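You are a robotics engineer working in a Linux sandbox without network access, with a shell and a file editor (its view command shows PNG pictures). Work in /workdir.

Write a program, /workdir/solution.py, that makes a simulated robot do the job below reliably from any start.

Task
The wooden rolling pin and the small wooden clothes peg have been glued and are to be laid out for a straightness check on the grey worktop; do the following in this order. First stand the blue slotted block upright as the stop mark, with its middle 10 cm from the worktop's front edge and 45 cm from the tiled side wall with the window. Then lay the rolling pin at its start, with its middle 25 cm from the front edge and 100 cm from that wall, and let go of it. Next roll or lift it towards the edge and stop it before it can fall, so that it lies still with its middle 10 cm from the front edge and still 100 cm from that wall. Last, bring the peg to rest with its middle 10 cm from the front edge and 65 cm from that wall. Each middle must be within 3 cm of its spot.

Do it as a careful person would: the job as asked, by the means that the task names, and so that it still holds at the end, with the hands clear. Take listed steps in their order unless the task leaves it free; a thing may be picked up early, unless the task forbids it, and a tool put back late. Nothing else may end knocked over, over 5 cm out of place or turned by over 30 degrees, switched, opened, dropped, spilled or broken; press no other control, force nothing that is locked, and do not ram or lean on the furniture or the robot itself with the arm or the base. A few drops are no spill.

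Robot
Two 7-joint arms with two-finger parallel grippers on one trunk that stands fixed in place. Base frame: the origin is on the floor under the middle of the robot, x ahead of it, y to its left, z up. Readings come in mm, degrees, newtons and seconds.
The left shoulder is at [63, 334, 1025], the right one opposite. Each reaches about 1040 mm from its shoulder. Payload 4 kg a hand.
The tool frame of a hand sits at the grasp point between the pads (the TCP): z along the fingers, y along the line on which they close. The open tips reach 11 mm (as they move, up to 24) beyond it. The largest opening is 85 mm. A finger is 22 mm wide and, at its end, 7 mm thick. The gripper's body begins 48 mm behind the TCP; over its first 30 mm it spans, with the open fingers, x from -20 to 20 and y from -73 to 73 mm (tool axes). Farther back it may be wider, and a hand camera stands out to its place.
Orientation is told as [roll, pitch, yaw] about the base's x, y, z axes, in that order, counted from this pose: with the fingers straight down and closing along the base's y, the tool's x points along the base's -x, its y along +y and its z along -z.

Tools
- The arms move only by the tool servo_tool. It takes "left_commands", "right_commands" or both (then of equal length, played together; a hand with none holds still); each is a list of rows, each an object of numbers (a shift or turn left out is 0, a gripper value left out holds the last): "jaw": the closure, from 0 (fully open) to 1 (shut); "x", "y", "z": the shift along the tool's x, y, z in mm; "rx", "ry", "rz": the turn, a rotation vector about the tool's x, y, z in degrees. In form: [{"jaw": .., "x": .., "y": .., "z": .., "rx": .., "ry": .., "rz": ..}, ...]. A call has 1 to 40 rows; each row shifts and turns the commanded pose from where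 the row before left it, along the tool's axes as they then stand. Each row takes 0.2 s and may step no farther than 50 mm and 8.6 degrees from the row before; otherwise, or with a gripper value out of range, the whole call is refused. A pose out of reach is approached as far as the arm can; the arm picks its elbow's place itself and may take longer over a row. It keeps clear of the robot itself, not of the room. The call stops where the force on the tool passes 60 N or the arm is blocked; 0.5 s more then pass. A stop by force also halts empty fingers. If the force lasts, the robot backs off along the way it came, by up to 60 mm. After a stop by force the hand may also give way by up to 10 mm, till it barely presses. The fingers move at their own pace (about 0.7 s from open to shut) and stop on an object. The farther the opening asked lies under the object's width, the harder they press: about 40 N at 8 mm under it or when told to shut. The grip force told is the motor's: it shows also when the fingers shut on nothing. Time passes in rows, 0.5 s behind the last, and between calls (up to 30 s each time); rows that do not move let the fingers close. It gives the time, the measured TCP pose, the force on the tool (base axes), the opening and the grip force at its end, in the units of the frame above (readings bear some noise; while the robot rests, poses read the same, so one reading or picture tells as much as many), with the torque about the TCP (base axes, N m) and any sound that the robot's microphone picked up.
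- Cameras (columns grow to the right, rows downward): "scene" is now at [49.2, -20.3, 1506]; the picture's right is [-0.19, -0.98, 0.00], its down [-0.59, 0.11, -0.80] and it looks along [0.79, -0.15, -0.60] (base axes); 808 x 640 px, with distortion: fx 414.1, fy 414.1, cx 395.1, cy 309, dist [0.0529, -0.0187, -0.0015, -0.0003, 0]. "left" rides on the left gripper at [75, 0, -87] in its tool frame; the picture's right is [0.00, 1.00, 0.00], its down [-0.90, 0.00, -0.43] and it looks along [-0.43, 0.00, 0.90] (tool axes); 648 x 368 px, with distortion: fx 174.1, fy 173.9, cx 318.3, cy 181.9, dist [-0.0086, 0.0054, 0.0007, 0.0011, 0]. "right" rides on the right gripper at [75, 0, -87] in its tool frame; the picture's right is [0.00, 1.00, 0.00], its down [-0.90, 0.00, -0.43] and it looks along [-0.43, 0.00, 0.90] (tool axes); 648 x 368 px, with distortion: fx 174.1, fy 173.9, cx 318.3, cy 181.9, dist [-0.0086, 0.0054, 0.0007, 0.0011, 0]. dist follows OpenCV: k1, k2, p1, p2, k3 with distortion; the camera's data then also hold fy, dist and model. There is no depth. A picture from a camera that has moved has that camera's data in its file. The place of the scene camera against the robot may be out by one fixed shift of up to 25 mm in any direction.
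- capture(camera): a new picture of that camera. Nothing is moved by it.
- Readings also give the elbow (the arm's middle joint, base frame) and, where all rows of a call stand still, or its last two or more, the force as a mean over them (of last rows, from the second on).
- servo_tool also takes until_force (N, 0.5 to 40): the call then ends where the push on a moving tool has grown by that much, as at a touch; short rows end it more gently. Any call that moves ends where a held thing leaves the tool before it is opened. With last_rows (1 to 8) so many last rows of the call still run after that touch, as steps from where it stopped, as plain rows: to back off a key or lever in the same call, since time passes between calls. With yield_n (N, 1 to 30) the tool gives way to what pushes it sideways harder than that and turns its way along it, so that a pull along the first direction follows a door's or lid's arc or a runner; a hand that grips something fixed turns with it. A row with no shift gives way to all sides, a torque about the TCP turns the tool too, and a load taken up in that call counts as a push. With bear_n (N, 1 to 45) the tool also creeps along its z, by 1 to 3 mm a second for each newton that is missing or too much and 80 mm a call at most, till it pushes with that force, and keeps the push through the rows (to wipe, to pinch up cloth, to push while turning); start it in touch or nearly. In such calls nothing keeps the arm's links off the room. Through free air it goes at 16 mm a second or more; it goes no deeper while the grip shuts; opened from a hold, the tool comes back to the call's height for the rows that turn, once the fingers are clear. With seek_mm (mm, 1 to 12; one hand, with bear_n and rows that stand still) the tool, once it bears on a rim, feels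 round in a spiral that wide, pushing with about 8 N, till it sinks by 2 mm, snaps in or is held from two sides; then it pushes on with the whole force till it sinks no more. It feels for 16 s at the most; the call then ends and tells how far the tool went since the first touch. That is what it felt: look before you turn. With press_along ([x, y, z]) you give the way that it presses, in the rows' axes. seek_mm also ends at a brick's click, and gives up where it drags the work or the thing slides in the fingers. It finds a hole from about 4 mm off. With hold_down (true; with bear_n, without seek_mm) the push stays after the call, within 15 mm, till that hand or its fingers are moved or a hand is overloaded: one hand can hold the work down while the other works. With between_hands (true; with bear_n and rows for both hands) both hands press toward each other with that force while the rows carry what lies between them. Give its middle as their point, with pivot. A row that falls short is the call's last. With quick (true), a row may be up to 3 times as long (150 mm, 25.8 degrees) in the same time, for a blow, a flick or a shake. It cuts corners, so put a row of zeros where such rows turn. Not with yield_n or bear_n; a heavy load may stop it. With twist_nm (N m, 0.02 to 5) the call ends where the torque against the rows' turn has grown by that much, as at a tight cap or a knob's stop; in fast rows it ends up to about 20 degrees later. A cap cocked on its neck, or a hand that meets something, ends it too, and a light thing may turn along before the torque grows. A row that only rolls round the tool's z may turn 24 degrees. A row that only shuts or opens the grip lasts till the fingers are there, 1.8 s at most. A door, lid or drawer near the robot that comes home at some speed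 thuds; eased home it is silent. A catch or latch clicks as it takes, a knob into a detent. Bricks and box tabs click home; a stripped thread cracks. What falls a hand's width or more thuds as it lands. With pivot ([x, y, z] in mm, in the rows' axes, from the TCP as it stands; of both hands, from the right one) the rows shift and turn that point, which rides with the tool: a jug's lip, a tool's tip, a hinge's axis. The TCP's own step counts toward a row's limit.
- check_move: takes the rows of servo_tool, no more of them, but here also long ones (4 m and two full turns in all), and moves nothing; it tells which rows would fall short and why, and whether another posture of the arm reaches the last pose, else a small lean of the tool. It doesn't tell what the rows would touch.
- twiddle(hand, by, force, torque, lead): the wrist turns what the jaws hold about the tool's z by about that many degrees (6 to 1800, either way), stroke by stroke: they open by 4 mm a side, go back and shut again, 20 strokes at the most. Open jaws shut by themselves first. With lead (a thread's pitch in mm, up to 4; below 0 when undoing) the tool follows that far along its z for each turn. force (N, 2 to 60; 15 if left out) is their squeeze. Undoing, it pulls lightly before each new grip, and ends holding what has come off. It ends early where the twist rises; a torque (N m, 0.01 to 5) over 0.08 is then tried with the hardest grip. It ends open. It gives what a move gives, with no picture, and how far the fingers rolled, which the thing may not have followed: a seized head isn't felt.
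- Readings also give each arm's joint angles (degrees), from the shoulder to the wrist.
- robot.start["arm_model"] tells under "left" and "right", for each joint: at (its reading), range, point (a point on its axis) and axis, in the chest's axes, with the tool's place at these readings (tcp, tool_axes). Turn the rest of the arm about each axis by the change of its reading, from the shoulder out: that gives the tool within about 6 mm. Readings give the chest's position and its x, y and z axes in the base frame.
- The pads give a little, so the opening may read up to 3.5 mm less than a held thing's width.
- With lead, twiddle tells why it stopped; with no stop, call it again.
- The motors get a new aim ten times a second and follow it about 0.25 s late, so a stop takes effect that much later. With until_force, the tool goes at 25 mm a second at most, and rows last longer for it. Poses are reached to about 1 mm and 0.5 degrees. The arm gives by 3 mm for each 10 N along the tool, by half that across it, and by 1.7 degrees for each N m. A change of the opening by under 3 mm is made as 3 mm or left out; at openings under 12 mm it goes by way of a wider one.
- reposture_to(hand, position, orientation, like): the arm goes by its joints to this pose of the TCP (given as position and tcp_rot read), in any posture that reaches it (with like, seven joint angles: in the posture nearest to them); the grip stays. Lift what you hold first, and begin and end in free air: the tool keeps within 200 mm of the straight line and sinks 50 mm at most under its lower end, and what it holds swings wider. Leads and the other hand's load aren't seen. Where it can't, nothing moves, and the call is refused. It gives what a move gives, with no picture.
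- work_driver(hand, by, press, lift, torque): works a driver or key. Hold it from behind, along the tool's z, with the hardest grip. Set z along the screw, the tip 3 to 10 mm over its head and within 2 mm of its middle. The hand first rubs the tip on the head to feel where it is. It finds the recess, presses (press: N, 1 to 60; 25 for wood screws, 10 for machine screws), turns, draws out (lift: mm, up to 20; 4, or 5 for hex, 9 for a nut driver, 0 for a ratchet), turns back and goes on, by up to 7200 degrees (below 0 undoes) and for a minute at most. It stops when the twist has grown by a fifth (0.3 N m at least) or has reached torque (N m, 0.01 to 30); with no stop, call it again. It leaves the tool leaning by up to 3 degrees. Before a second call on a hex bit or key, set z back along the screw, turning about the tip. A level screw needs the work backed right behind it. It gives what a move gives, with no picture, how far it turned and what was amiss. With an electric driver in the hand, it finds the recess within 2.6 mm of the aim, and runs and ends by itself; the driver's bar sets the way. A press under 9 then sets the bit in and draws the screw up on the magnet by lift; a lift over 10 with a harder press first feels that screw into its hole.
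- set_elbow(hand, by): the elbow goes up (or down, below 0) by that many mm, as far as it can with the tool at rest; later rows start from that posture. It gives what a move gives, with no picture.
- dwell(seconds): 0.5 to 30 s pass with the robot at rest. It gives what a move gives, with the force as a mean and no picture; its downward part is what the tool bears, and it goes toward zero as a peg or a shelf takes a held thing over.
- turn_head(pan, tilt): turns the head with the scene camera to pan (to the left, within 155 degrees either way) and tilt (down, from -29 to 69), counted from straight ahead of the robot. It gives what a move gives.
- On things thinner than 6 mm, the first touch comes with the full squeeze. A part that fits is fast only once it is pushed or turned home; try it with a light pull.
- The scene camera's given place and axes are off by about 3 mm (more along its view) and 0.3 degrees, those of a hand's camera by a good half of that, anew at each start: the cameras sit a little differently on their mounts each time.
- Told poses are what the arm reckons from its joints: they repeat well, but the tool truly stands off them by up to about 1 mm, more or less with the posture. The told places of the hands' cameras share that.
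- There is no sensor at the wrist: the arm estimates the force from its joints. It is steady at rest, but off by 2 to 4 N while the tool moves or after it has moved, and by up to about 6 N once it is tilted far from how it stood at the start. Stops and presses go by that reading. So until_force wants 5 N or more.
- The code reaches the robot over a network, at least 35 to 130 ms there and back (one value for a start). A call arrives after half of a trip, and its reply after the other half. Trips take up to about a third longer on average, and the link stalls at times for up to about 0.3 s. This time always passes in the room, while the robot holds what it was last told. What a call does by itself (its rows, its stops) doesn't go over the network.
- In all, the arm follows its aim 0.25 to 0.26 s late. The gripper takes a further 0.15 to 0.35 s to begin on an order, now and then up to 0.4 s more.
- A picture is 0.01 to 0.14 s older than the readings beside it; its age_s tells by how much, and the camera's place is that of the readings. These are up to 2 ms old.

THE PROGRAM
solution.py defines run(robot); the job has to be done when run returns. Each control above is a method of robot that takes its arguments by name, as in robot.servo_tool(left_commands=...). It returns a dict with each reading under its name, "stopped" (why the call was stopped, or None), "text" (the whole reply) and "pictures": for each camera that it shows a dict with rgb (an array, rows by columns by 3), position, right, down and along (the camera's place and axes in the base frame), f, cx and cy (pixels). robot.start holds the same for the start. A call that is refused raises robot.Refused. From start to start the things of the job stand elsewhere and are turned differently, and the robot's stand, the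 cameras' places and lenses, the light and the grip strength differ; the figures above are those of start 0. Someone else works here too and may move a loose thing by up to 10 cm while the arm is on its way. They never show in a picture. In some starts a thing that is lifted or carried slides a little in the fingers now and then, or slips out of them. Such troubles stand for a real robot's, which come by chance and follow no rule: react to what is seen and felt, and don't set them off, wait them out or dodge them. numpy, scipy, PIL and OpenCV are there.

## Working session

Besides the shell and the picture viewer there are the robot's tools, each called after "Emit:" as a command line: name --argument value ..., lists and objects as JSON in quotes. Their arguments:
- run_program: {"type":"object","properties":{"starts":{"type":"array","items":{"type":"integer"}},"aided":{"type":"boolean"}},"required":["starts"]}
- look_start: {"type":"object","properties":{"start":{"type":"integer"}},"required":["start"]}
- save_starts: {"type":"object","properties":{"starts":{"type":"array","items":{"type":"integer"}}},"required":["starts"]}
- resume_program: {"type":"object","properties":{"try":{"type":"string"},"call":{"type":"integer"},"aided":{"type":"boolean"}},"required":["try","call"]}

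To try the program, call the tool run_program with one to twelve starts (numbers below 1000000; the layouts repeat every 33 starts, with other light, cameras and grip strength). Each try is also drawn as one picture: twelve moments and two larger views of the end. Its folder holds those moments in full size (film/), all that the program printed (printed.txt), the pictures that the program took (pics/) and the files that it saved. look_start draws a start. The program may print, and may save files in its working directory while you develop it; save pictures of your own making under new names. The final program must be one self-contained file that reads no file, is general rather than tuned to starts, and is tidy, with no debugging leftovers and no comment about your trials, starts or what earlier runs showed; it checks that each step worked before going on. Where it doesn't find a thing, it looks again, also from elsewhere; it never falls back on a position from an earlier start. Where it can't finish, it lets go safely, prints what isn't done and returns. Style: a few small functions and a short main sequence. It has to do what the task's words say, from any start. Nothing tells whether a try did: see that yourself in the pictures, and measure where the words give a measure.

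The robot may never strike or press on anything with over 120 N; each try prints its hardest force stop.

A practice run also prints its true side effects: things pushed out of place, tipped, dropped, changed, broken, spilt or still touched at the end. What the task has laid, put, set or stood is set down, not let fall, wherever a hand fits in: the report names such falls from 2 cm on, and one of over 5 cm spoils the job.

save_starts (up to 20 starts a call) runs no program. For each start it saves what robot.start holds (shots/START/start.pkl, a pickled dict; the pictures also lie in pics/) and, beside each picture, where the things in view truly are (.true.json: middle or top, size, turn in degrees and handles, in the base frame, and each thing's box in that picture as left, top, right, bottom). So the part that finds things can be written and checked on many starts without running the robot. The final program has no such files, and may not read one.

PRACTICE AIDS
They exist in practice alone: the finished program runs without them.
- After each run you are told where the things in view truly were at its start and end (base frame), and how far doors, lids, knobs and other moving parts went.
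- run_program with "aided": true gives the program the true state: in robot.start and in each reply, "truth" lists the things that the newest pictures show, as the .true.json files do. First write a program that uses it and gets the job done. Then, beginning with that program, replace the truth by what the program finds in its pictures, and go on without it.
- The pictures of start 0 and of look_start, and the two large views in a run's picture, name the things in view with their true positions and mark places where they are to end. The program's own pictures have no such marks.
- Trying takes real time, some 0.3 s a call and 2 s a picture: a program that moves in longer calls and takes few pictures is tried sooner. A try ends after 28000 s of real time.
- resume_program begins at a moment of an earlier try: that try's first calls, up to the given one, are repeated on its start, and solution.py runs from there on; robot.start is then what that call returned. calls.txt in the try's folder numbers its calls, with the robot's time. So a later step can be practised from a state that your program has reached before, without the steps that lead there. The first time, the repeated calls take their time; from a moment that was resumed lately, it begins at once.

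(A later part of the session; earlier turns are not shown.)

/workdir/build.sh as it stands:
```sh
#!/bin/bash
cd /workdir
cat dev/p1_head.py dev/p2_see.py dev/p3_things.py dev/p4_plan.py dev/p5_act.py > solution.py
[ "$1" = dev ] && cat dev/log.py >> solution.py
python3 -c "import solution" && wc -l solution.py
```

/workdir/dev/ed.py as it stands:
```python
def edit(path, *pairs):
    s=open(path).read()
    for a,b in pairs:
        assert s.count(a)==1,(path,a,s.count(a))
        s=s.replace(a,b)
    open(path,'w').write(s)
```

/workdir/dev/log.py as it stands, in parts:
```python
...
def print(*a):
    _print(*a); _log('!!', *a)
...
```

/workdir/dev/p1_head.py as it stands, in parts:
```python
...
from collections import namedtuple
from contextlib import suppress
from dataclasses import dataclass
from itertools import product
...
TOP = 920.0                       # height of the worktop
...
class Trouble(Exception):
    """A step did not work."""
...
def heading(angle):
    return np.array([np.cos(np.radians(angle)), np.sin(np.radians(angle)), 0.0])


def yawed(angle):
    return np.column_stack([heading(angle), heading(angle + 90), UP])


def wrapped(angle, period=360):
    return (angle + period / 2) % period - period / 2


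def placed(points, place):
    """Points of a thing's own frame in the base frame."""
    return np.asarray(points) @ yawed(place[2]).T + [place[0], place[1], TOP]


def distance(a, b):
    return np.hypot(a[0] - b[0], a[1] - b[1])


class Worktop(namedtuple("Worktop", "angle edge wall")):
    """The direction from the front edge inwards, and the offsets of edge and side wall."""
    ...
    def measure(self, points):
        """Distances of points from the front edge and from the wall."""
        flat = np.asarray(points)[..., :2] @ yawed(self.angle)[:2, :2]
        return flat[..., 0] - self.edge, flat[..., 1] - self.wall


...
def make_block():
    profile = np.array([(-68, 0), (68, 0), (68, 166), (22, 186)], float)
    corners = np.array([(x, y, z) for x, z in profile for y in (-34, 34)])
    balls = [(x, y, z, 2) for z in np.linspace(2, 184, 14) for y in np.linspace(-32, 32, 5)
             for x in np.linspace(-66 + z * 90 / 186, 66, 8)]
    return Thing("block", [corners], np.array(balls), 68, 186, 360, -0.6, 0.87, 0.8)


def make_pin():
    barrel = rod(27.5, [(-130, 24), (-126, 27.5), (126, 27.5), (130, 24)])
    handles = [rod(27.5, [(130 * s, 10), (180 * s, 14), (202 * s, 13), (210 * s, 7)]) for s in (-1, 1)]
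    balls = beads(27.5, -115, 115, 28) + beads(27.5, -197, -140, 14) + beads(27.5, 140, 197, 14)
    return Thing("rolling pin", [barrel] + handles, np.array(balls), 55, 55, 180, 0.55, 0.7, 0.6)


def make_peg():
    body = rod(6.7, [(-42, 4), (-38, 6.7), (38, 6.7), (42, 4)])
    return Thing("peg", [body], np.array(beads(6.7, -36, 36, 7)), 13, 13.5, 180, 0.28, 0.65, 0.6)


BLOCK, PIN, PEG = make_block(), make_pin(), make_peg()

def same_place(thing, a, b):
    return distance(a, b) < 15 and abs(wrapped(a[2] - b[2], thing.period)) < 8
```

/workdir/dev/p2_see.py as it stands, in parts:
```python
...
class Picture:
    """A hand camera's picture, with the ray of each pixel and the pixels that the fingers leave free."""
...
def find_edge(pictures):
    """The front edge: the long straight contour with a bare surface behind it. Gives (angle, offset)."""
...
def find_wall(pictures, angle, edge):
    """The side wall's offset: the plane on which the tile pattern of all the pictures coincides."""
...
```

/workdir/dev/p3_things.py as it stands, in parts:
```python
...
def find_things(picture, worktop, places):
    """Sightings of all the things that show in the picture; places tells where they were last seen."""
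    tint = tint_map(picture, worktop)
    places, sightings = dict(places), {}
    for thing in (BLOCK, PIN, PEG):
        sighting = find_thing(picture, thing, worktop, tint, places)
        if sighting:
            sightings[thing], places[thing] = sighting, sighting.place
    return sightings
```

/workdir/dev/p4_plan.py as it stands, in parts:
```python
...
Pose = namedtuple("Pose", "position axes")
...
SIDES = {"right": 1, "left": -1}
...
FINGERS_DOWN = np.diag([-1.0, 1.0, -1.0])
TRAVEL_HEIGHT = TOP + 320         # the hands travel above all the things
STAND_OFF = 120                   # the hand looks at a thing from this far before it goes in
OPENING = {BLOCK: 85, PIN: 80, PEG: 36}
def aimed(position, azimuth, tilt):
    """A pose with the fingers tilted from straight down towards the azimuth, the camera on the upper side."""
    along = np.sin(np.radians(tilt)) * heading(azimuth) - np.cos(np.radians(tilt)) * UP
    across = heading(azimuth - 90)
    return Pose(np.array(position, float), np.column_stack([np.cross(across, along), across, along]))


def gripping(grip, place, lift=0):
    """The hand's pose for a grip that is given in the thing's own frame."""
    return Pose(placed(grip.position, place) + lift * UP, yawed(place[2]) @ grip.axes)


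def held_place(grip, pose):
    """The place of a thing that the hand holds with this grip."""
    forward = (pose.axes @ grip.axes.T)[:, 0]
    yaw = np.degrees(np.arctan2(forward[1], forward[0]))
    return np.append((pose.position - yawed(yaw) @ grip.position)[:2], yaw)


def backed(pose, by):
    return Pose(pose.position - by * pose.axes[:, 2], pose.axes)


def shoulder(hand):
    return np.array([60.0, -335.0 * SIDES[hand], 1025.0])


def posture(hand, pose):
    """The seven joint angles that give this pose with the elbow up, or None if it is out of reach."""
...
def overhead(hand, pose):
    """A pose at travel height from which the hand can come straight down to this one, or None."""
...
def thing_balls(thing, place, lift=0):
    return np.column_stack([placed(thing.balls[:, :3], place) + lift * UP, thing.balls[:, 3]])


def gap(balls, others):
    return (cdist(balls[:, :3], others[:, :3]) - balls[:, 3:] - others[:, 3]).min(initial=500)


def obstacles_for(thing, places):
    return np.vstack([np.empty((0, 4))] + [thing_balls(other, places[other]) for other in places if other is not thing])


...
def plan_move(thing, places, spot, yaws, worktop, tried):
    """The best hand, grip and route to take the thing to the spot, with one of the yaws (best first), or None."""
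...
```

```bash
cd /workdir && cp dev/p5_act.py dev/p5_old.py && cat > dev/p5_act.py <<'EOF'


# ---------------------------------------------------------------- moving the arms

class Arms:
    """The robot's arms and hand cameras, with the newest readings."""

    def __init__(self, robot):
        self.robot = robot
        self.state = robot.start

    def call(self, control, **arguments):
        """Runs a control and gives the reason if it was stopped."""
        try:
            self.state = control(**arguments)
        except self.robot.Refused as refusal:
            raise Trouble(f"a move was refused ({refusal})") from None
        return self.state["stopped"]

    def pose(self, hand):
        turn = Rotation.from_euler("xyz", self.state[hand + "_tcp_rot"], degrees=True)
        return Pose(np.array(self.state[hand + "_position"], float), turn.as_matrix() @ FINGERS_DOWN)

    def opening(self, hand):
        return self.state[hand + "_gripper_width"]

    def holds(self, hand, thing):
        return abs(self.opening(hand) - thing.width) < 5

    def picture(self, hand):
        return Picture(self.robot.capture(camera=hand)["pictures"][hand], self.opening(hand))

    def set_opening(self, hand, opening):
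        self.call(self.robot.servo_tool, **{hand + "_commands": [{"jaw": 1 - opening / 85}]})

    def glide(self, hand, target, step=45, **guard):
        """Moves in a straight line, easing in and out. Gives the reason if it was stopped."""
        start = self.pose(hand)
        shift = target.position - start.position
        turn = Rotation.from_matrix(start.axes.T @ target.axes).as_rotvec()
        steps = max(np.linalg.norm(shift) / step, np.degrees(np.linalg.norm(turn)) / (step / 6))
        shares = (1 - np.cos(np.linspace(0, np.pi, min(int(1.6 * steps) + 2, 40)))) / 2
        rows = []
        for done, share in zip(shares, np.diff(shares)):
            axes = start.axes @ Rotation.from_rotvec(turn * done).as_matrix()
            values = np.append(axes.T @ shift, np.degrees(turn)) * share
            rows.append(dict(zip(("x", "y", "z", "rx", "ry", "rz"), values.tolist())))
        return self.call(self.robot.servo_tool, **{hand + "_commands": rows + [{"x": 0}]}, **guard)

    def go(self, hand, target, step=45, within=8, **guard):
        """Glides to the pose and makes sure that the hand is there."""
        for _ in range(3):
            stopped = self.glide(hand, target, step, **guard)
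            miss = np.linalg.norm(self.pose(hand).position - target.position)
            if stopped or miss < within:
                break
        if miss > max(within, 4):
            raise Trouble(f"the {hand} hand stopped {miss:.0f} mm short")

    def rise(self, hand):
        """Brings a low hand up to travel height."""
        now = self.pose(hand)
        if now.position[2] < TRAVEL_HEIGHT - 60:
            self.glide(hand, overhead(hand, now) or Pose(np.append(now.position[:2], TRAVEL_HEIGHT - 40), now.axes))
        if self.pose(hand).position[2] < TOP + BLOCK.height + 15:
            raise Trouble(f"the {hand} hand can't rise clear")

    def travel(self, hand, target):
        """Swings the arm over the things to a high pose, with its elbow up."""
        self.rise(hand)
        angles = Rotation.from_matrix(target.axes @ FINGERS_DOWN).as_euler("xyz", degrees=True)
        try:
            stopped = self.call(self.robot.reposture_to, hand=hand, position=target.position.tolist(),
                                orientation=angles.tolist(), like=posture(hand, target).tolist())
        except Trouble:
            return self.go(hand, target)
        if stopped:
            raise Trouble(f"the {hand} arm was stopped on its way")

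    def park(self, hand):
        self.travel(hand, aimed((450, -335 * SIDES[hand], 1300 if hand == "right" else 1380), 0, 45))

    def put_down(self, hand, thing, height):
        """Lowers what is held till the worktop bears it, and opens the fingers."""
        now = self.pose(hand)
        if self.holds(hand, thing):
            self.glide(hand, Pose(np.append(now.position[:2], height - 3), now.axes), 3, until_force=8)
        self.set_opening(hand, OPENING[thing])
        self.call(self.robot.dwell, seconds=1)


def survey_worktop(arms, pictures):
    """Measures the front edge from above it, then the side wall from three viewpoints."""
    for shift in (0, 40, -40):
        try:
            angle, edge = find_edge(pictures)
            beside = Worktop(angle, edge, shoulder("right") @ heading(angle + 90))
            arms.go("right", aimed(beside.point(shift / 2 - 20, shift, TOP + 300), angle, 30))
            pictures.append(arms.picture("right"))
            angle, edge = find_edge(pictures[-1:])
            inwards = max(beside.measure(shoulder("right"))[0] + 480, -40)
            for further, height in ((0, 310), (110, 320), (40, 430)):
                arms.go("right", aimed(beside.point(inwards + further, shift - 200, TOP + height), angle - 45, 75))
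                pictures.append(arms.picture("right"))
            return Worktop(angle, edge, find_wall(pictures[-3:], angle, edge))
        except Trouble as trouble:
            print(f"Looking again, as {trouble}.")
            for hand in SIDES:
                arms.travel(hand, aimed((420 + shift, -335 * SIDES[hand], TOP + 330), 20, 35))
                pictures.append(arms.picture(hand))
                arms.park(hand)
    raise Trouble("the worktop could not be measured")


# ---------------------------------------------------------------- handling the things

class Job:
    """Keeps track of where the things are, and moves them."""

    def __init__(self, robot):
        self.arms = Arms(robot)
        self.hand = "right"
        self.worktop = None
        self.places = {}

    def survey(self):
        """Measures the worktop and finds the things on it."""
        arms = self.arms
        pictures = [Picture(arms.state["pictures"][hand], arms.opening(hand)) for hand in SIDES]
        for hand in ("left", "right"):
            arms.park(hand)
        pictures += [arms.picture(hand) for hand in SIDES]
        self.worktop = survey_worktop(arms, pictures)
        views = [find_things(picture, self.worktop, {}) for picture in pictures[2:6]]
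        for thing in THINGS:
            sightings = [view[thing] for view in views if thing in view]
            if sightings:
                self.places[thing] = max(sightings, key=lambda seen: seen.overlap * seen.in_view).place
        for thing in THINGS:
            if thing not in self.places:
                self.search(thing)

    def look(self):
        """Takes a picture with the working hand and gives the things that it shows."""
        sightings = find_things(self.arms.picture(self.hand), self.worktop, self.places)
        self.places.update({thing: seen.place for thing, seen in sightings.items()})
        return sightings

    def sees(self, thing):
        """Whether a new picture shows enough of the thing to measure it."""
        sighting = self.look().get(thing)
        return sighting is not None and sighting.in_view > thing.in_view

    def bring_hand(self, hand, high):
        """Makes this the working hand, with the other one out of its way, and takes it to a high pose."""
        if hand != self.hand:
            self.arms.park(self.hand)
        self.hand = hand
        self.arms.travel(hand, high)

    def search(self, thing):
        """Looks for a thing, from one viewpoint after another. Gives whether it is found."""
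        if self.sees(thing):
            return True
        self.places.pop(thing, None)
        for (from_edge, tilt), from_wall in product(((-40, 25), (60, 45), (200, 45)), (750, 980, 450)):
            view = aimed(self.worktop.point(from_edge, from_wall, TOP + 340), self.worktop.angle, tilt)
            hands = [hand for hand in (self.hand, *SIDES) if posture(hand, view) is not None]
            if hands:
                self.bring_hand(hands[0], view)
                if self.sees(thing):
                    return True
        return False

    def choose_plan(self, thing, spot, yaws, tried):
        """A move to the spot or, where no one grip reaches both ends, part of the way there."""
        place = self.places[thing]
        for share in (1, 0.8, 0.6, 0.4, 0.25):
            aim = place[:2] + share * (spot[:2] - place[:2])
            aim_yaws = yaws if share == 1 else [place[2], place[2] + 180]
            plan = plan_move(thing, self.places, aim, aim_yaws, self.worktop, tried)
            if plan:
                return plan
        raise Trouble(f"no grip reaches the {thing.name}")

    def follow(self, thing, plan, must_show=True):
        """Looks again and fits the plan to what is seen, unless something has been moved."""
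        before = dict(self.places)
        if thing not in self.look() and must_show:
            raise Trouble(f"the {thing.name} is out of sight")
        for other, place in self.places.items():
            if other not in before or not same_place(other, before[other], place):
                raise Trouble(f"the {other.name} is not where it was expected")
        change = self.places[thing] - before[thing]
        return plan._replace(start=plan.start + [change[0], change[1], wrapped(change[2], thing.period)])

    def carry(self, thing, plan):
        """Shuts the fingers, lifts the thing just clear, takes it to its spot and sets it down."""
        arms, hand = self.arms, plan.hand
        arms.set_opening(hand, 0)
        taken = arms.pose(hand).position
        along, _, height = yawed(plan.start[2]).T @ (taken - placed([0, 0, 0], plan.start))
        grip = Pose(np.array([along, 0, height]), plan.grip.axes)
        try:
            if not arms.holds(hand, thing):
                raise Trouble(f"the {thing.name} is not between the fingers")
            arms.glide(hand, gripping(grip, plan.start, plan.lift), 6)
            for place in plan.stops:
                level = arms.pose(hand).position[2] - taken[2]
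                if not arms.holds(hand, thing) or arms.glide(hand, gripping(grip, place, level), 20):
                    raise Trouble(f"the {thing.name} has slipped or is held up")
        finally:
            self.places[thing] = held_place(grip, arms.pose(hand))
            arms.put_down(hand, thing, taken[2])

    def move(self, thing, plan):
        """Goes in to the grip, looking at every stage, carries the thing and backs out."""
        arms, hand = self.arms, plan.hand
        self.bring_hand(hand, overhead(hand, backed(gripping(plan.grip, plan.start), STAND_OFF)))
        arms.set_opening(hand, OPENING[thing])
        plan = self.follow(thing, plan, must_show=False)
        arms.go(hand, backed(gripping(plan.grip, plan.start), STAND_OFF), 30)
        plan = self.follow(thing, plan)
        try:
            for back, within in ((80, 4), (40, 4), (0, 1.5)):
                arms.go(hand, backed(gripping(plan.grip, plan.start), back), 10, within, until_force=10)
                plan = self.follow(thing, plan)
            self.carry(thing, plan)
        finally:
            arms.glide(hand, backed(arms.pose(hand), STAND_OFF - back), 20)

    def is_at(self, thing, spot, within):
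        return self.search(thing) and distance(self.places[thing], self.worktop.point(*spot)) < within

    def bring(self, thing, spot, turns):
        """Moves the thing, several times if need be, till it is seen at rest on the spot."""
        point, yaws, tried = self.worktop.point(*spot), np.add(turns, self.worktop.angle), []
        for attempt in range(8):
            try:
                if (attempt or thing not in self.places) and not self.search(thing):
                    raise Trouble(f"the {thing.name} is not found")
                if thing is not PEG:
                    self.make_room(thing_balls(thing, (*point[:2], yaws[0])), 75 if thing is BLOCK else 35)
                tried.append(self.choose_plan(thing, point, yaws, tried))
                self.move(thing, tried[-1])
                if self.is_at(thing, spot, 12):
                    return
            except Trouble as trouble:
                print(f"Trying again, as {trouble}.")
        raise Trouble(f"the {thing.name} could not be brought to its spot")

    def make_room(self, taken_up, room):
        """Lays the peg aside if it is too near to where another thing is to go."""
        def gap_at(spot):
            return gap(thing_balls(PEG, (*self.worktop.point(*spot)[:2], self.worktop.angle)), others)

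        if PEG in self.places and gap(thing_balls(PEG, self.places[PEG]), taken_up) < room:
            others = np.vstack([taken_up, obstacles_for(PEG, self.places)])
            self.bring(PEG, max(product((220, 300), (580, 650, 720)), key=gap_at), PEG_TURNS)

    def work_off(self, steps):
        """Does the steps in their order, striking each from the list once it is done."""
        while steps:
            self.bring(steps[0].thing, steps[0].spot, steps[0].turns)
            steps.pop(0)

    def clear_hands(self):
        try:
            self.arms.park(self.hand)
        except Trouble as trouble:
            print(f"The hand stays where it is, as {trouble}.")


# ---------------------------------------------------------------- the job

# A spot is (from the front edge, from the wall); turns count from square to the edge, the best first.
Step = namedtuple("Step", "words thing spot turns")
PEG_TURNS = (0, 180, -45, 45, 135, -135)
STOP_MARK = Step("stand the block as the stop mark", BLOCK, (100, 450), (0, -30, 30))
PIN_AT_START = Step("lay the rolling pin at its start", PIN, (250, 1000), (0, 180))
PIN_AT_EDGE = Step("bring the rolling pin to the edge", PIN, (100, 1000), (-90, 90, 0, 180))
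PEG_AT_EDGE = Step("bring the peg to its spot", PEG, (100, 650), PEG_TURNS)


def run(robot):
    job = Job(robot)
    to_do = [STOP_MARK, PIN_AT_START, PIN_AT_EDGE, PEG_AT_EDGE]
    try:
        job.survey()
        job.work_off(to_do)
        to_do = [step for step in (STOP_MARK, PIN_AT_EDGE, PEG_AT_EDGE) if not job.is_at(step.thing, step.spot, 20)]
        job.work_off(to_do)
        print("Done.")
    except Trouble as trouble:
        print(f"Giving up, as {trouble}. Not done: {'; '.join(step.words for step in to_do) or 'the last check'}.")
    job.clear_hands()
EOF
python3 - <<'EOF'
import sys; sys.path.insert(0,'/workdir/dev')
from ed import edit
edit('dev/p1_head.py',('from contextlib import suppress\n',''),('BLOCK, PIN, PEG = make_block(), make_pin(), make_peg()','THINGS = BLOCK, PIN, PEG = make_block(), make_pin(), make_peg()'))
edit('dev/p3_things.py',('for thing in (BLOCK, PIN, PEG):','for thing in THINGS:'))
EOF
./build.sh dev
```

```text
891 solution.py
```

Emit:
run_program --starts '[66,67,68,69,70,71,72,73,74,75,76,77]' --aided true

```text
start 66: the program ran to its end; ended at 303 s after 160 calls; force stops 0; side effects: none; picture: runs/011_start66/film.png
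truly, at the start (base frame, mm): blue slotted block middle [887.0, -406.0, 1013.0], turned -90.0 degrees; grey worktop top [890.0, 150.0, 920.0], turned -90.0 degrees; rolling pin middle [893.0, -117.0, 948.0], turned 0.0 degrees; wooden dolly peg middle [614.0, -242.0, 927.0], turned -90.0 degrees
truly, at the end (base frame, mm): blue slotted block middle [643.0, -551.0, 1013.0], turned -89.0 degrees; grey worktop top [890.0, 150.0, 920.0], turned -90.0 degrees; rolling pin middle [645.0, 5.0, 948.0], turned -89.0 degrees; wooden dolly peg middle [644.0, -352.0, 927.0], turned -90.0 degrees
truly, parts that move: dishwasher water valve turns from 0 (shut) to 180 (open) degrees: 180 at the start, 180 to 180 on the way, 180 at the end; top baking drawer slides from 0 (shut) to 400 (open) mm: 0 at the start, 0 to 0 on the way, 0 at the end; second baking drawer slides from 0 (shut) to 400 (open) mm: 0 at the start, 0 to 0 on the way, 0 at the end; kitchen scale tare button slides from 0 (shut) to 2 (open) mm: -0 at the start, -0 to -0 on the way, -0 at the end
Trying again, as the peg is not where it was expected.
Done.

start 67: the program ran to its end; ended at 283 s after 140 calls; force stops 0; side effects: none; picture: runs/011_start67/film.png
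truly, at the start (base frame, mm): blue slotted block middle [1044.0, -469.0, 1013.0], turned -90.0 degrees; grey worktop top [840.0, 200.0, 920.0], turned -90.0 degrees; rolling pin middle [929.0, -118.0, 948.0], turned 0.0 degrees; wooden dolly peg middle [717.0, -399.0, 927.0], turned -90.0 degrees
truly, at the end (base frame, mm): blue slotted block middle [595.0, -498.0, 1013.0], turned -60.0 degrees; grey worktop top [840.0, 200.0, 920.0], turned -90.0 degrees; rolling pin middle [595.0, 50.0, 948.0], turned -89.0 degrees; wooden dolly peg middle [595.0, -298.0, 927.0], turned -90.0 degrees
truly, parts that move: top baking drawer slides from 0 (shut) to 400 (open) mm: 0 at the start, 0 to 0 on the way, 0 at the end; second baking drawer slides from 0 (shut) to 400 (open) mm: 0 at the start, 0 to 0 on the way, 0 at the end; kitchen scale tare button slides from 0 (shut) to 2 (open) mm: -0 at the start, -0 to -0 on the way, -0 at the end
Trying again, as the peg is out of sight.
Done.

start 68: the program ran to its end; ended at 252 s after 131 calls; force stops 0; side effects: none; picture: runs/011_start68/film.png
truly, at the start (base frame, mm): blue slotted block middle [840.0, -785.0, 1013.0], turned -90.0 degrees; grey worktop top [740.0, 50.0, 920.0], turned -90.0 degrees; rolling pin middle [744.0, -99.0, 948.0], turned 0.0 degrees; wooden dolly peg middle [806.0, -466.0, 927.0], turned -90.0 degrees; orange half middle [715.0, 75.0, 949.0], turned -90.0 degrees
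truly, at the end (base frame, mm): blue slotted block middle [499.0, -652.0, 1013.0], turned -91.0 degrees; grey worktop top [740.0, 50.0, 920.0], turned -90.0 degrees; rolling pin middle [495.0, -108.0, 948.0], turned -90.0 degrees; wooden dolly peg middle [497.0, -452.0, 927.0], turned -90.0 degrees
truly, parts that move: dishwasher water valve turns from 0 (shut) to 180 (open) degrees: 180 at the start, 180 to 180 on the way, 180 at the end; top baking drawer slides from 0 (shut) to 400 (open) mm: 0 at the start, 0 to 0 on the way, 0 at the end; second baking drawer slides from 0 (shut) to 400 (open) mm: 0 at the start, 0 to 0 on the way, 0 at the end; kitchen scale tare button slides from 0 (shut) to 2 (open) mm: -0 at the start, -0 to -0 on the way, -0 at the end
Trying again, as the peg is not where it was expected.
Trying again, as the peg is not where it was expected.
Trying again, as the peg is not where it was expected.
Trying again, as the peg is not where it was expected.
Done.

start 69: the program ran to its end; ended at 248 s after 128 calls; force stops 0; side effects: none; picture: runs/011_start69/film.png
truly, at the start (base frame, mm): blue slotted block middle [823.0, -731.0, 1013.0], turned -90.0 degrees; grey worktop top [890.0, 150.0, 920.0], turned -90.0 degrees; rolling pin middle [944.0, -201.0, 948.0], turned 0.0 degrees; wooden dolly peg middle [739.0, -432.0, 927.0], turned -90.0 degrees
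truly, at the end (base frame, mm): blue slotted block middle [643.0, -550.0, 1013.0], turned -90.0 degrees; grey worktop top [890.0, 150.0, 920.0], turned -90.0 degrees; rolling pin middle [647.0, 3.0, 948.0], turned -90.0 degrees; wooden dolly peg middle [647.0, -348.0, 927.0], turned -90.0 degrees
truly, parts that move: dishwasher water valve turns from 0 (shut) to 180 (open) degrees: 180 at the start, 180 to 180 on the way, 180 at the end; top baking drawer slides from 0 (shut) to 400 (open) mm: 0 at the start, 0 to 0 on the way, 0 at the end; second baking drawer slides from 0 (shut) to 400 (open) mm: 0 at the start, 0 to 0 on the way, 0 at the end; kitchen scale tare button slides from 0 (shut) to 2 (open) mm: -0 at the start, -0 to -0 on the way, -0 at the end
Done.

start 70: the program ran to its end; ended at 212 s after 105 calls; force stops 0; side effects: none; picture: runs/011_start70/film.png
truly, at the start (base frame, mm): blue slotted block middle [912.0, 249.0, 1013.0], turned -45.0 degrees; grey worktop top [488.0, 700.0, 920.0], turned -45.0 degrees; rolling pin middle [823.0, 488.0, 948.0], turned 45.0 degrees; wooden dolly peg middle [946.0, 387.0, 927.0], turned -45.0 degrees; orange half middle [453.0, 700.0, 949.0], turned -45.0 degrees; orange half middle [396.0, 757.0, 949.0], turned -45.0 degrees; beech serving board middle [453.0, 757.0, 926.0], turned -45.0 degrees; orange half middle [508.0, 755.0, 949.0], turned -45.0 degrees; top baking drawer middle [395.0, 641.0, 793.0], slid to 0.0 (shut 0.0, open 400.0); orange half middle [451.0, 812.0, 949.0], turned -45.0 degrees
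truly, at the end (base frame, mm): blue slotted block middle [807.0, 31.0, 1013.0], turned -74.0 degrees; grey worktop top [488.0, 700.0, 920.0], turned -45.0 degrees; rolling pin middle [419.0, 423.0, 948.0], turned -44.0 degrees; wooden dolly peg middle [667.0, 174.0, 927.0], turned -45.0 degrees
truly, parts that move: top baking drawer slides from 0 (shut) to 400 (open) mm: 0 at the start, 0 to 0 on the way, 0 at the end; second baking drawer slides from 0 (shut) to 400 (open) mm: 0 at the start, 0 to 0 on the way, 0 at the end
Done.

start 71: the program ran to its end; ended at 248 s after 128 calls; force stops 0; side effects: none; picture: runs/011_start71/film.png
truly, at the start (base frame, mm): blue slotted block middle [755.0, -477.0, 1013.0], turned -90.0 degrees; grey worktop top [840.0, 100.0, 920.0], turned -90.0 degrees; rolling pin middle [950.0, -146.0, 948.0], turned 0.0 degrees; wooden dolly peg middle [928.0, -497.0, 927.0], turned -90.0 degrees; orange half middle [815.0, 125.0, 949.0], turned -90.0 degrees
truly, at the end (base frame, mm): blue slotted block middle [596.0, -600.0, 1013.0], turned -90.0 degrees; grey worktop top [840.0, 100.0, 920.0], turned -90.0 degrees; rolling pin middle [595.0, -49.0, 948.0], turned -90.0 degrees; wooden dolly peg middle [595.0, -401.0, 927.0], turned -90.0 degrees
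truly, parts that move: dishwasher water valve turns from 0 (shut) to 180 (open) degrees: 180 at the start, 180 to 180 on the way, 180 at the end; top baking drawer slides from 0 (shut) to 400 (open) mm: 0 at the start, 0 to 0 on the way, 0 at the end; second baking drawer slides from 0 (shut) to 400 (open) mm: 0 at the start, 0 to 0 on the way, 0 at the end; kitchen scale tare button slides from 0 (shut) to 2 (open) mm: -0 at the start, -0 to -0 on the way, -0 at the end
Done.

start 72: the program ran to its end; ended at 216 s after 107 calls; force stops 0; side effects: none; picture: runs/011_start72/film.png
truly, at the start (base frame, mm): blue slotted block middle [856.0, -433.0, 1013.0], turned -90.0 degrees; grey worktop top [890.0, 100.0, 920.0], turned -90.0 degrees; rolling pin middle [899.0, -209.0, 948.0], turned 0.0 degrees; wooden dolly peg middle [639.0, -480.0, 927.0], turned -90.0 degrees
truly, at the end (base frame, mm): blue slotted block middle [641.0, -601.0, 1013.0], turned -90.0 degrees; grey worktop top [890.0, 100.0, 920.0], turned -90.0 degrees; rolling pin middle [645.0, -49.0, 948.0], turned -90.0 degrees; wooden dolly peg middle [643.0, -401.0, 927.0], turned -90.0 degrees
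truly, parts that move: dishwasher water valve turns from 0 (shut) to 180 (open) degrees: 180 at the start, 180 to 180 on the way, 180 at the end; top baking drawer slides from 0 (shut) to 400 (open) mm: 0 at the start, 0 to 0 on the way, 0 at the end; second baking drawer slides from 0 (shut) to 400 (open) mm: 0 at the start, 0 to 0 on the way, 0 at the end; kitchen scale tare button slides from 0 (shut) to 2 (open) mm: -0 at the start, -0 to -0 on the way, -0 at the end; upper dishwasher rack slides from 0 (shut) to 440 (open) mm: 400 at the start, 400 to 400 on the way, 400 at the end
Done.

start 73: the program ran to its end; ended at 240 s after 127 calls; force stops 0; side effects: none; picture: runs/011_start73/film.png
truly, at the start (base frame, mm): blue slotted block middle [687.0, -653.0, 1013.0], turned -90.0 degrees; grey worktop top [840.0, 150.0, 920.0], turned -90.0 degrees; rolling pin middle [970.0, -172.0, 948.0], turned 0.0 degrees; wooden dolly peg middle [642.0, -270.0, 927.0], turned -90.0 degrees; dishwasher water valve middle [297.0, -928.0, 1029.0], turned to 180.0 degrees (shut 0.0, open 180.0)
truly, at the end (base frame, mm): blue slotted block middle [596.0, -546.0, 1013.0], turned -89.0 degrees; grey worktop top [840.0, 150.0, 920.0], turned -90.0 degrees; rolling pin middle [592.0, 6.0, 948.0], turned -89.0 degrees; wooden dolly peg middle [596.0, -347.0, 927.0], turned -90.0 degrees
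truly, parts that move: dishwasher water valve turns from 0 (shut) to 180 (open) degrees: 180 at the start, 180 to 180 on the way, 180 at the end; top baking drawer slides from 0 (shut) to 400 (open) mm: 0 at the start, 0 to 0 on the way, 0 at the end; second baking drawer slides from 0 (shut) to 400 (open) mm: 0 at the start, 0 to 0 on the way, 0 at the end; kitchen scale tare button slides from 0 (shut) to 2 (open) mm: -0 at the start, -0 to -0 on the way, -0 at the end
Done.

start 74: the program ran to its end; ended at 251 s after 128 calls; force stops 0; side effects: none; picture: runs/011_start74/film.png
truly, at the start (base frame, mm): blue slotted block middle [874.0, -794.0, 1013.0], turned -90.0 degrees; grey worktop top [840.0, 150.0, 920.0], turned -90.0 degrees; rolling pin middle [818.0, -205.0, 948.0], turned 0.0 degrees; wooden dolly peg middle [906.0, -370.0, 927.0], turned -90.0 degrees; orange half middle [815.0, 175.0, 949.0], turned -90.0 degrees
truly, at the end (base frame, mm): blue slotted block middle [594.0, -550.0, 1013.0], turned -90.0 degrees; grey worktop top [840.0, 150.0, 920.0], turned -90.0 degrees; rolling pin middle [593.0, 1.0, 948.0], turned -90.0 degrees; wooden dolly peg middle [594.0, -350.0, 927.0], turned -90.0 degrees
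truly, parts that move: top baking drawer slides from 0 (shut) to 400 (open) mm: 0 at the start, 0 to 0 on the way, 0 at the end; second baking drawer slides from 0 (shut) to 400 (open) mm: 0 at the start, 0 to 0 on the way, 0 at the end; kitchen scale tare button slides from 0 (shut) to 2 (open) mm: -0 at the start, -0 to -0 on the way, -0 at the end
Done.

start 75: the program ran to its end; ended at 207 s after 104 calls; force stops 0; side effects: none; picture: runs/011_start75/film.png
truly, at the start (base frame, mm): blue slotted block middle [651.0, -663.0, 1013.0], turned -90.0 degrees; grey worktop top [840.0, 150.0, 920.0], turned -90.0 degrees; rolling pin middle [932.0, 39.0, 948.0], turned 0.0 degrees; wooden dolly peg middle [653.0, -417.0, 927.0], turned -90.0 degrees; dishwasher water valve middle [297.0, -928.0, 1029.0], turned to 180.0 degrees (shut 0.0, open 180.0)
truly, at the end (base frame, mm): blue slotted block middle [592.0, -549.0, 1013.0], turned -89.0 degrees; grey worktop top [840.0, 150.0, 920.0], turned -90.0 degrees; rolling pin middle [596.0, 2.0, 948.0], turned -90.0 degrees; wooden dolly peg middle [595.0, -349.0, 927.0], turned -90.0 degrees
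truly, parts that move: dishwasher water valve turns from 0 (shut) to 180 (open) degrees: 180 at the start, 180 to 180 on the way, 180 at the end; top baking drawer slides from 0 (shut) to 400 (open) mm: 0 at the start, 0 to 0 on the way, 0 at the end; kitchen scale tare button slides from 0 (shut) to 2 (open) mm: -0 at the start, -0 to -0 on the way, -0 at the end; second baking drawer slides from 0 (shut) to 400 (open) mm: 0 at the start, 0 to 0 on the way, 0 at the end
Done.

start 76: the program ran to its end; ended at 224 s after 106 calls; force stops 0; side effects: none; picture: runs/011_start76/film.png
truly, at the start (base frame, mm): blue slotted block middle [940.0, -627.0, 1013.0], turned -90.0 degrees; grey worktop top [840.0, 150.0, 920.0], turned -90.0 degrees; rolling pin middle [843.0, -205.0, 948.0], turned 0.0 degrees; wooden dolly peg middle [920.0, -261.0, 927.0], turned -90.0 degrees
truly, at the end (base frame, mm): blue slotted block middle [595.0, -548.0, 1013.0], turned -89.0 degrees; grey worktop top [840.0, 150.0, 920.0], turned -90.0 degrees; rolling pin middle [595.0, 9.0, 948.0], turned -90.0 degrees; wooden dolly peg middle [596.0, -346.0, 927.0], turned -90.0 degrees
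truly, parts that move: dishwasher water valve turns from 0 (shut) to 180 (open) degrees: 180 at the start, 180 to 180 on the way, 180 at the end; top baking drawer slides from 0 (shut) to 400 (open) mm: 0 at the start, 0 to 0 on the way, 0 at the end; second baking drawer slides from 0 (shut) to 400 (open) mm: 0 at the start, 0 to 0 on the way, 0 at the end; kitchen scale tare button slides from 0 (shut) to 2 (open) mm: -0 at the start, -0 to -0 on the way, -0 at the end
Done.

start 77: the program ran to its end; ended at 284 s after 149 calls; force stops 0; side effects: none; picture: runs/011_start77/film.png
truly, at the start (base frame, mm): blue slotted block middle [730.0, -735.0, 1013.0], turned -90.0 degrees; grey worktop top [740.0, 50.0, 920.0], turned -90.0 degrees; rolling pin middle [740.0, -115.0, 948.0], turned 0.0 degrees; wooden dolly peg middle [472.0, -343.0, 927.0], turned -90.0 degrees; orange half middle [715.0, 75.0, 949.0], turned -90.0 degrees
truly, at the end (base frame, mm): blue slotted block middle [495.0, -645.0, 1013.0], turned -90.0 degrees; grey worktop top [740.0, 50.0, 920.0], turned -90.0 degrees; rolling pin middle [495.0, -96.0, 948.0], turned -90.0 degrees; wooden dolly peg middle [493.0, -446.0, 927.0], turned -90.0 degrees
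truly, parts that move: top baking drawer slides from 0 (shut) to 400 (open) mm: 0 at the start, 0 to 0 on the way, 0 at the end; second baking drawer slides from 0 (shut) to 400 (open) mm: 0 at the start, 0 to 0 on the way, 0 at the end; kitchen scale tare button slides from 0 (shut) to 2 (open) mm: -0 at the start, -0 to -0 on the way, -0 at the end
Done.
```

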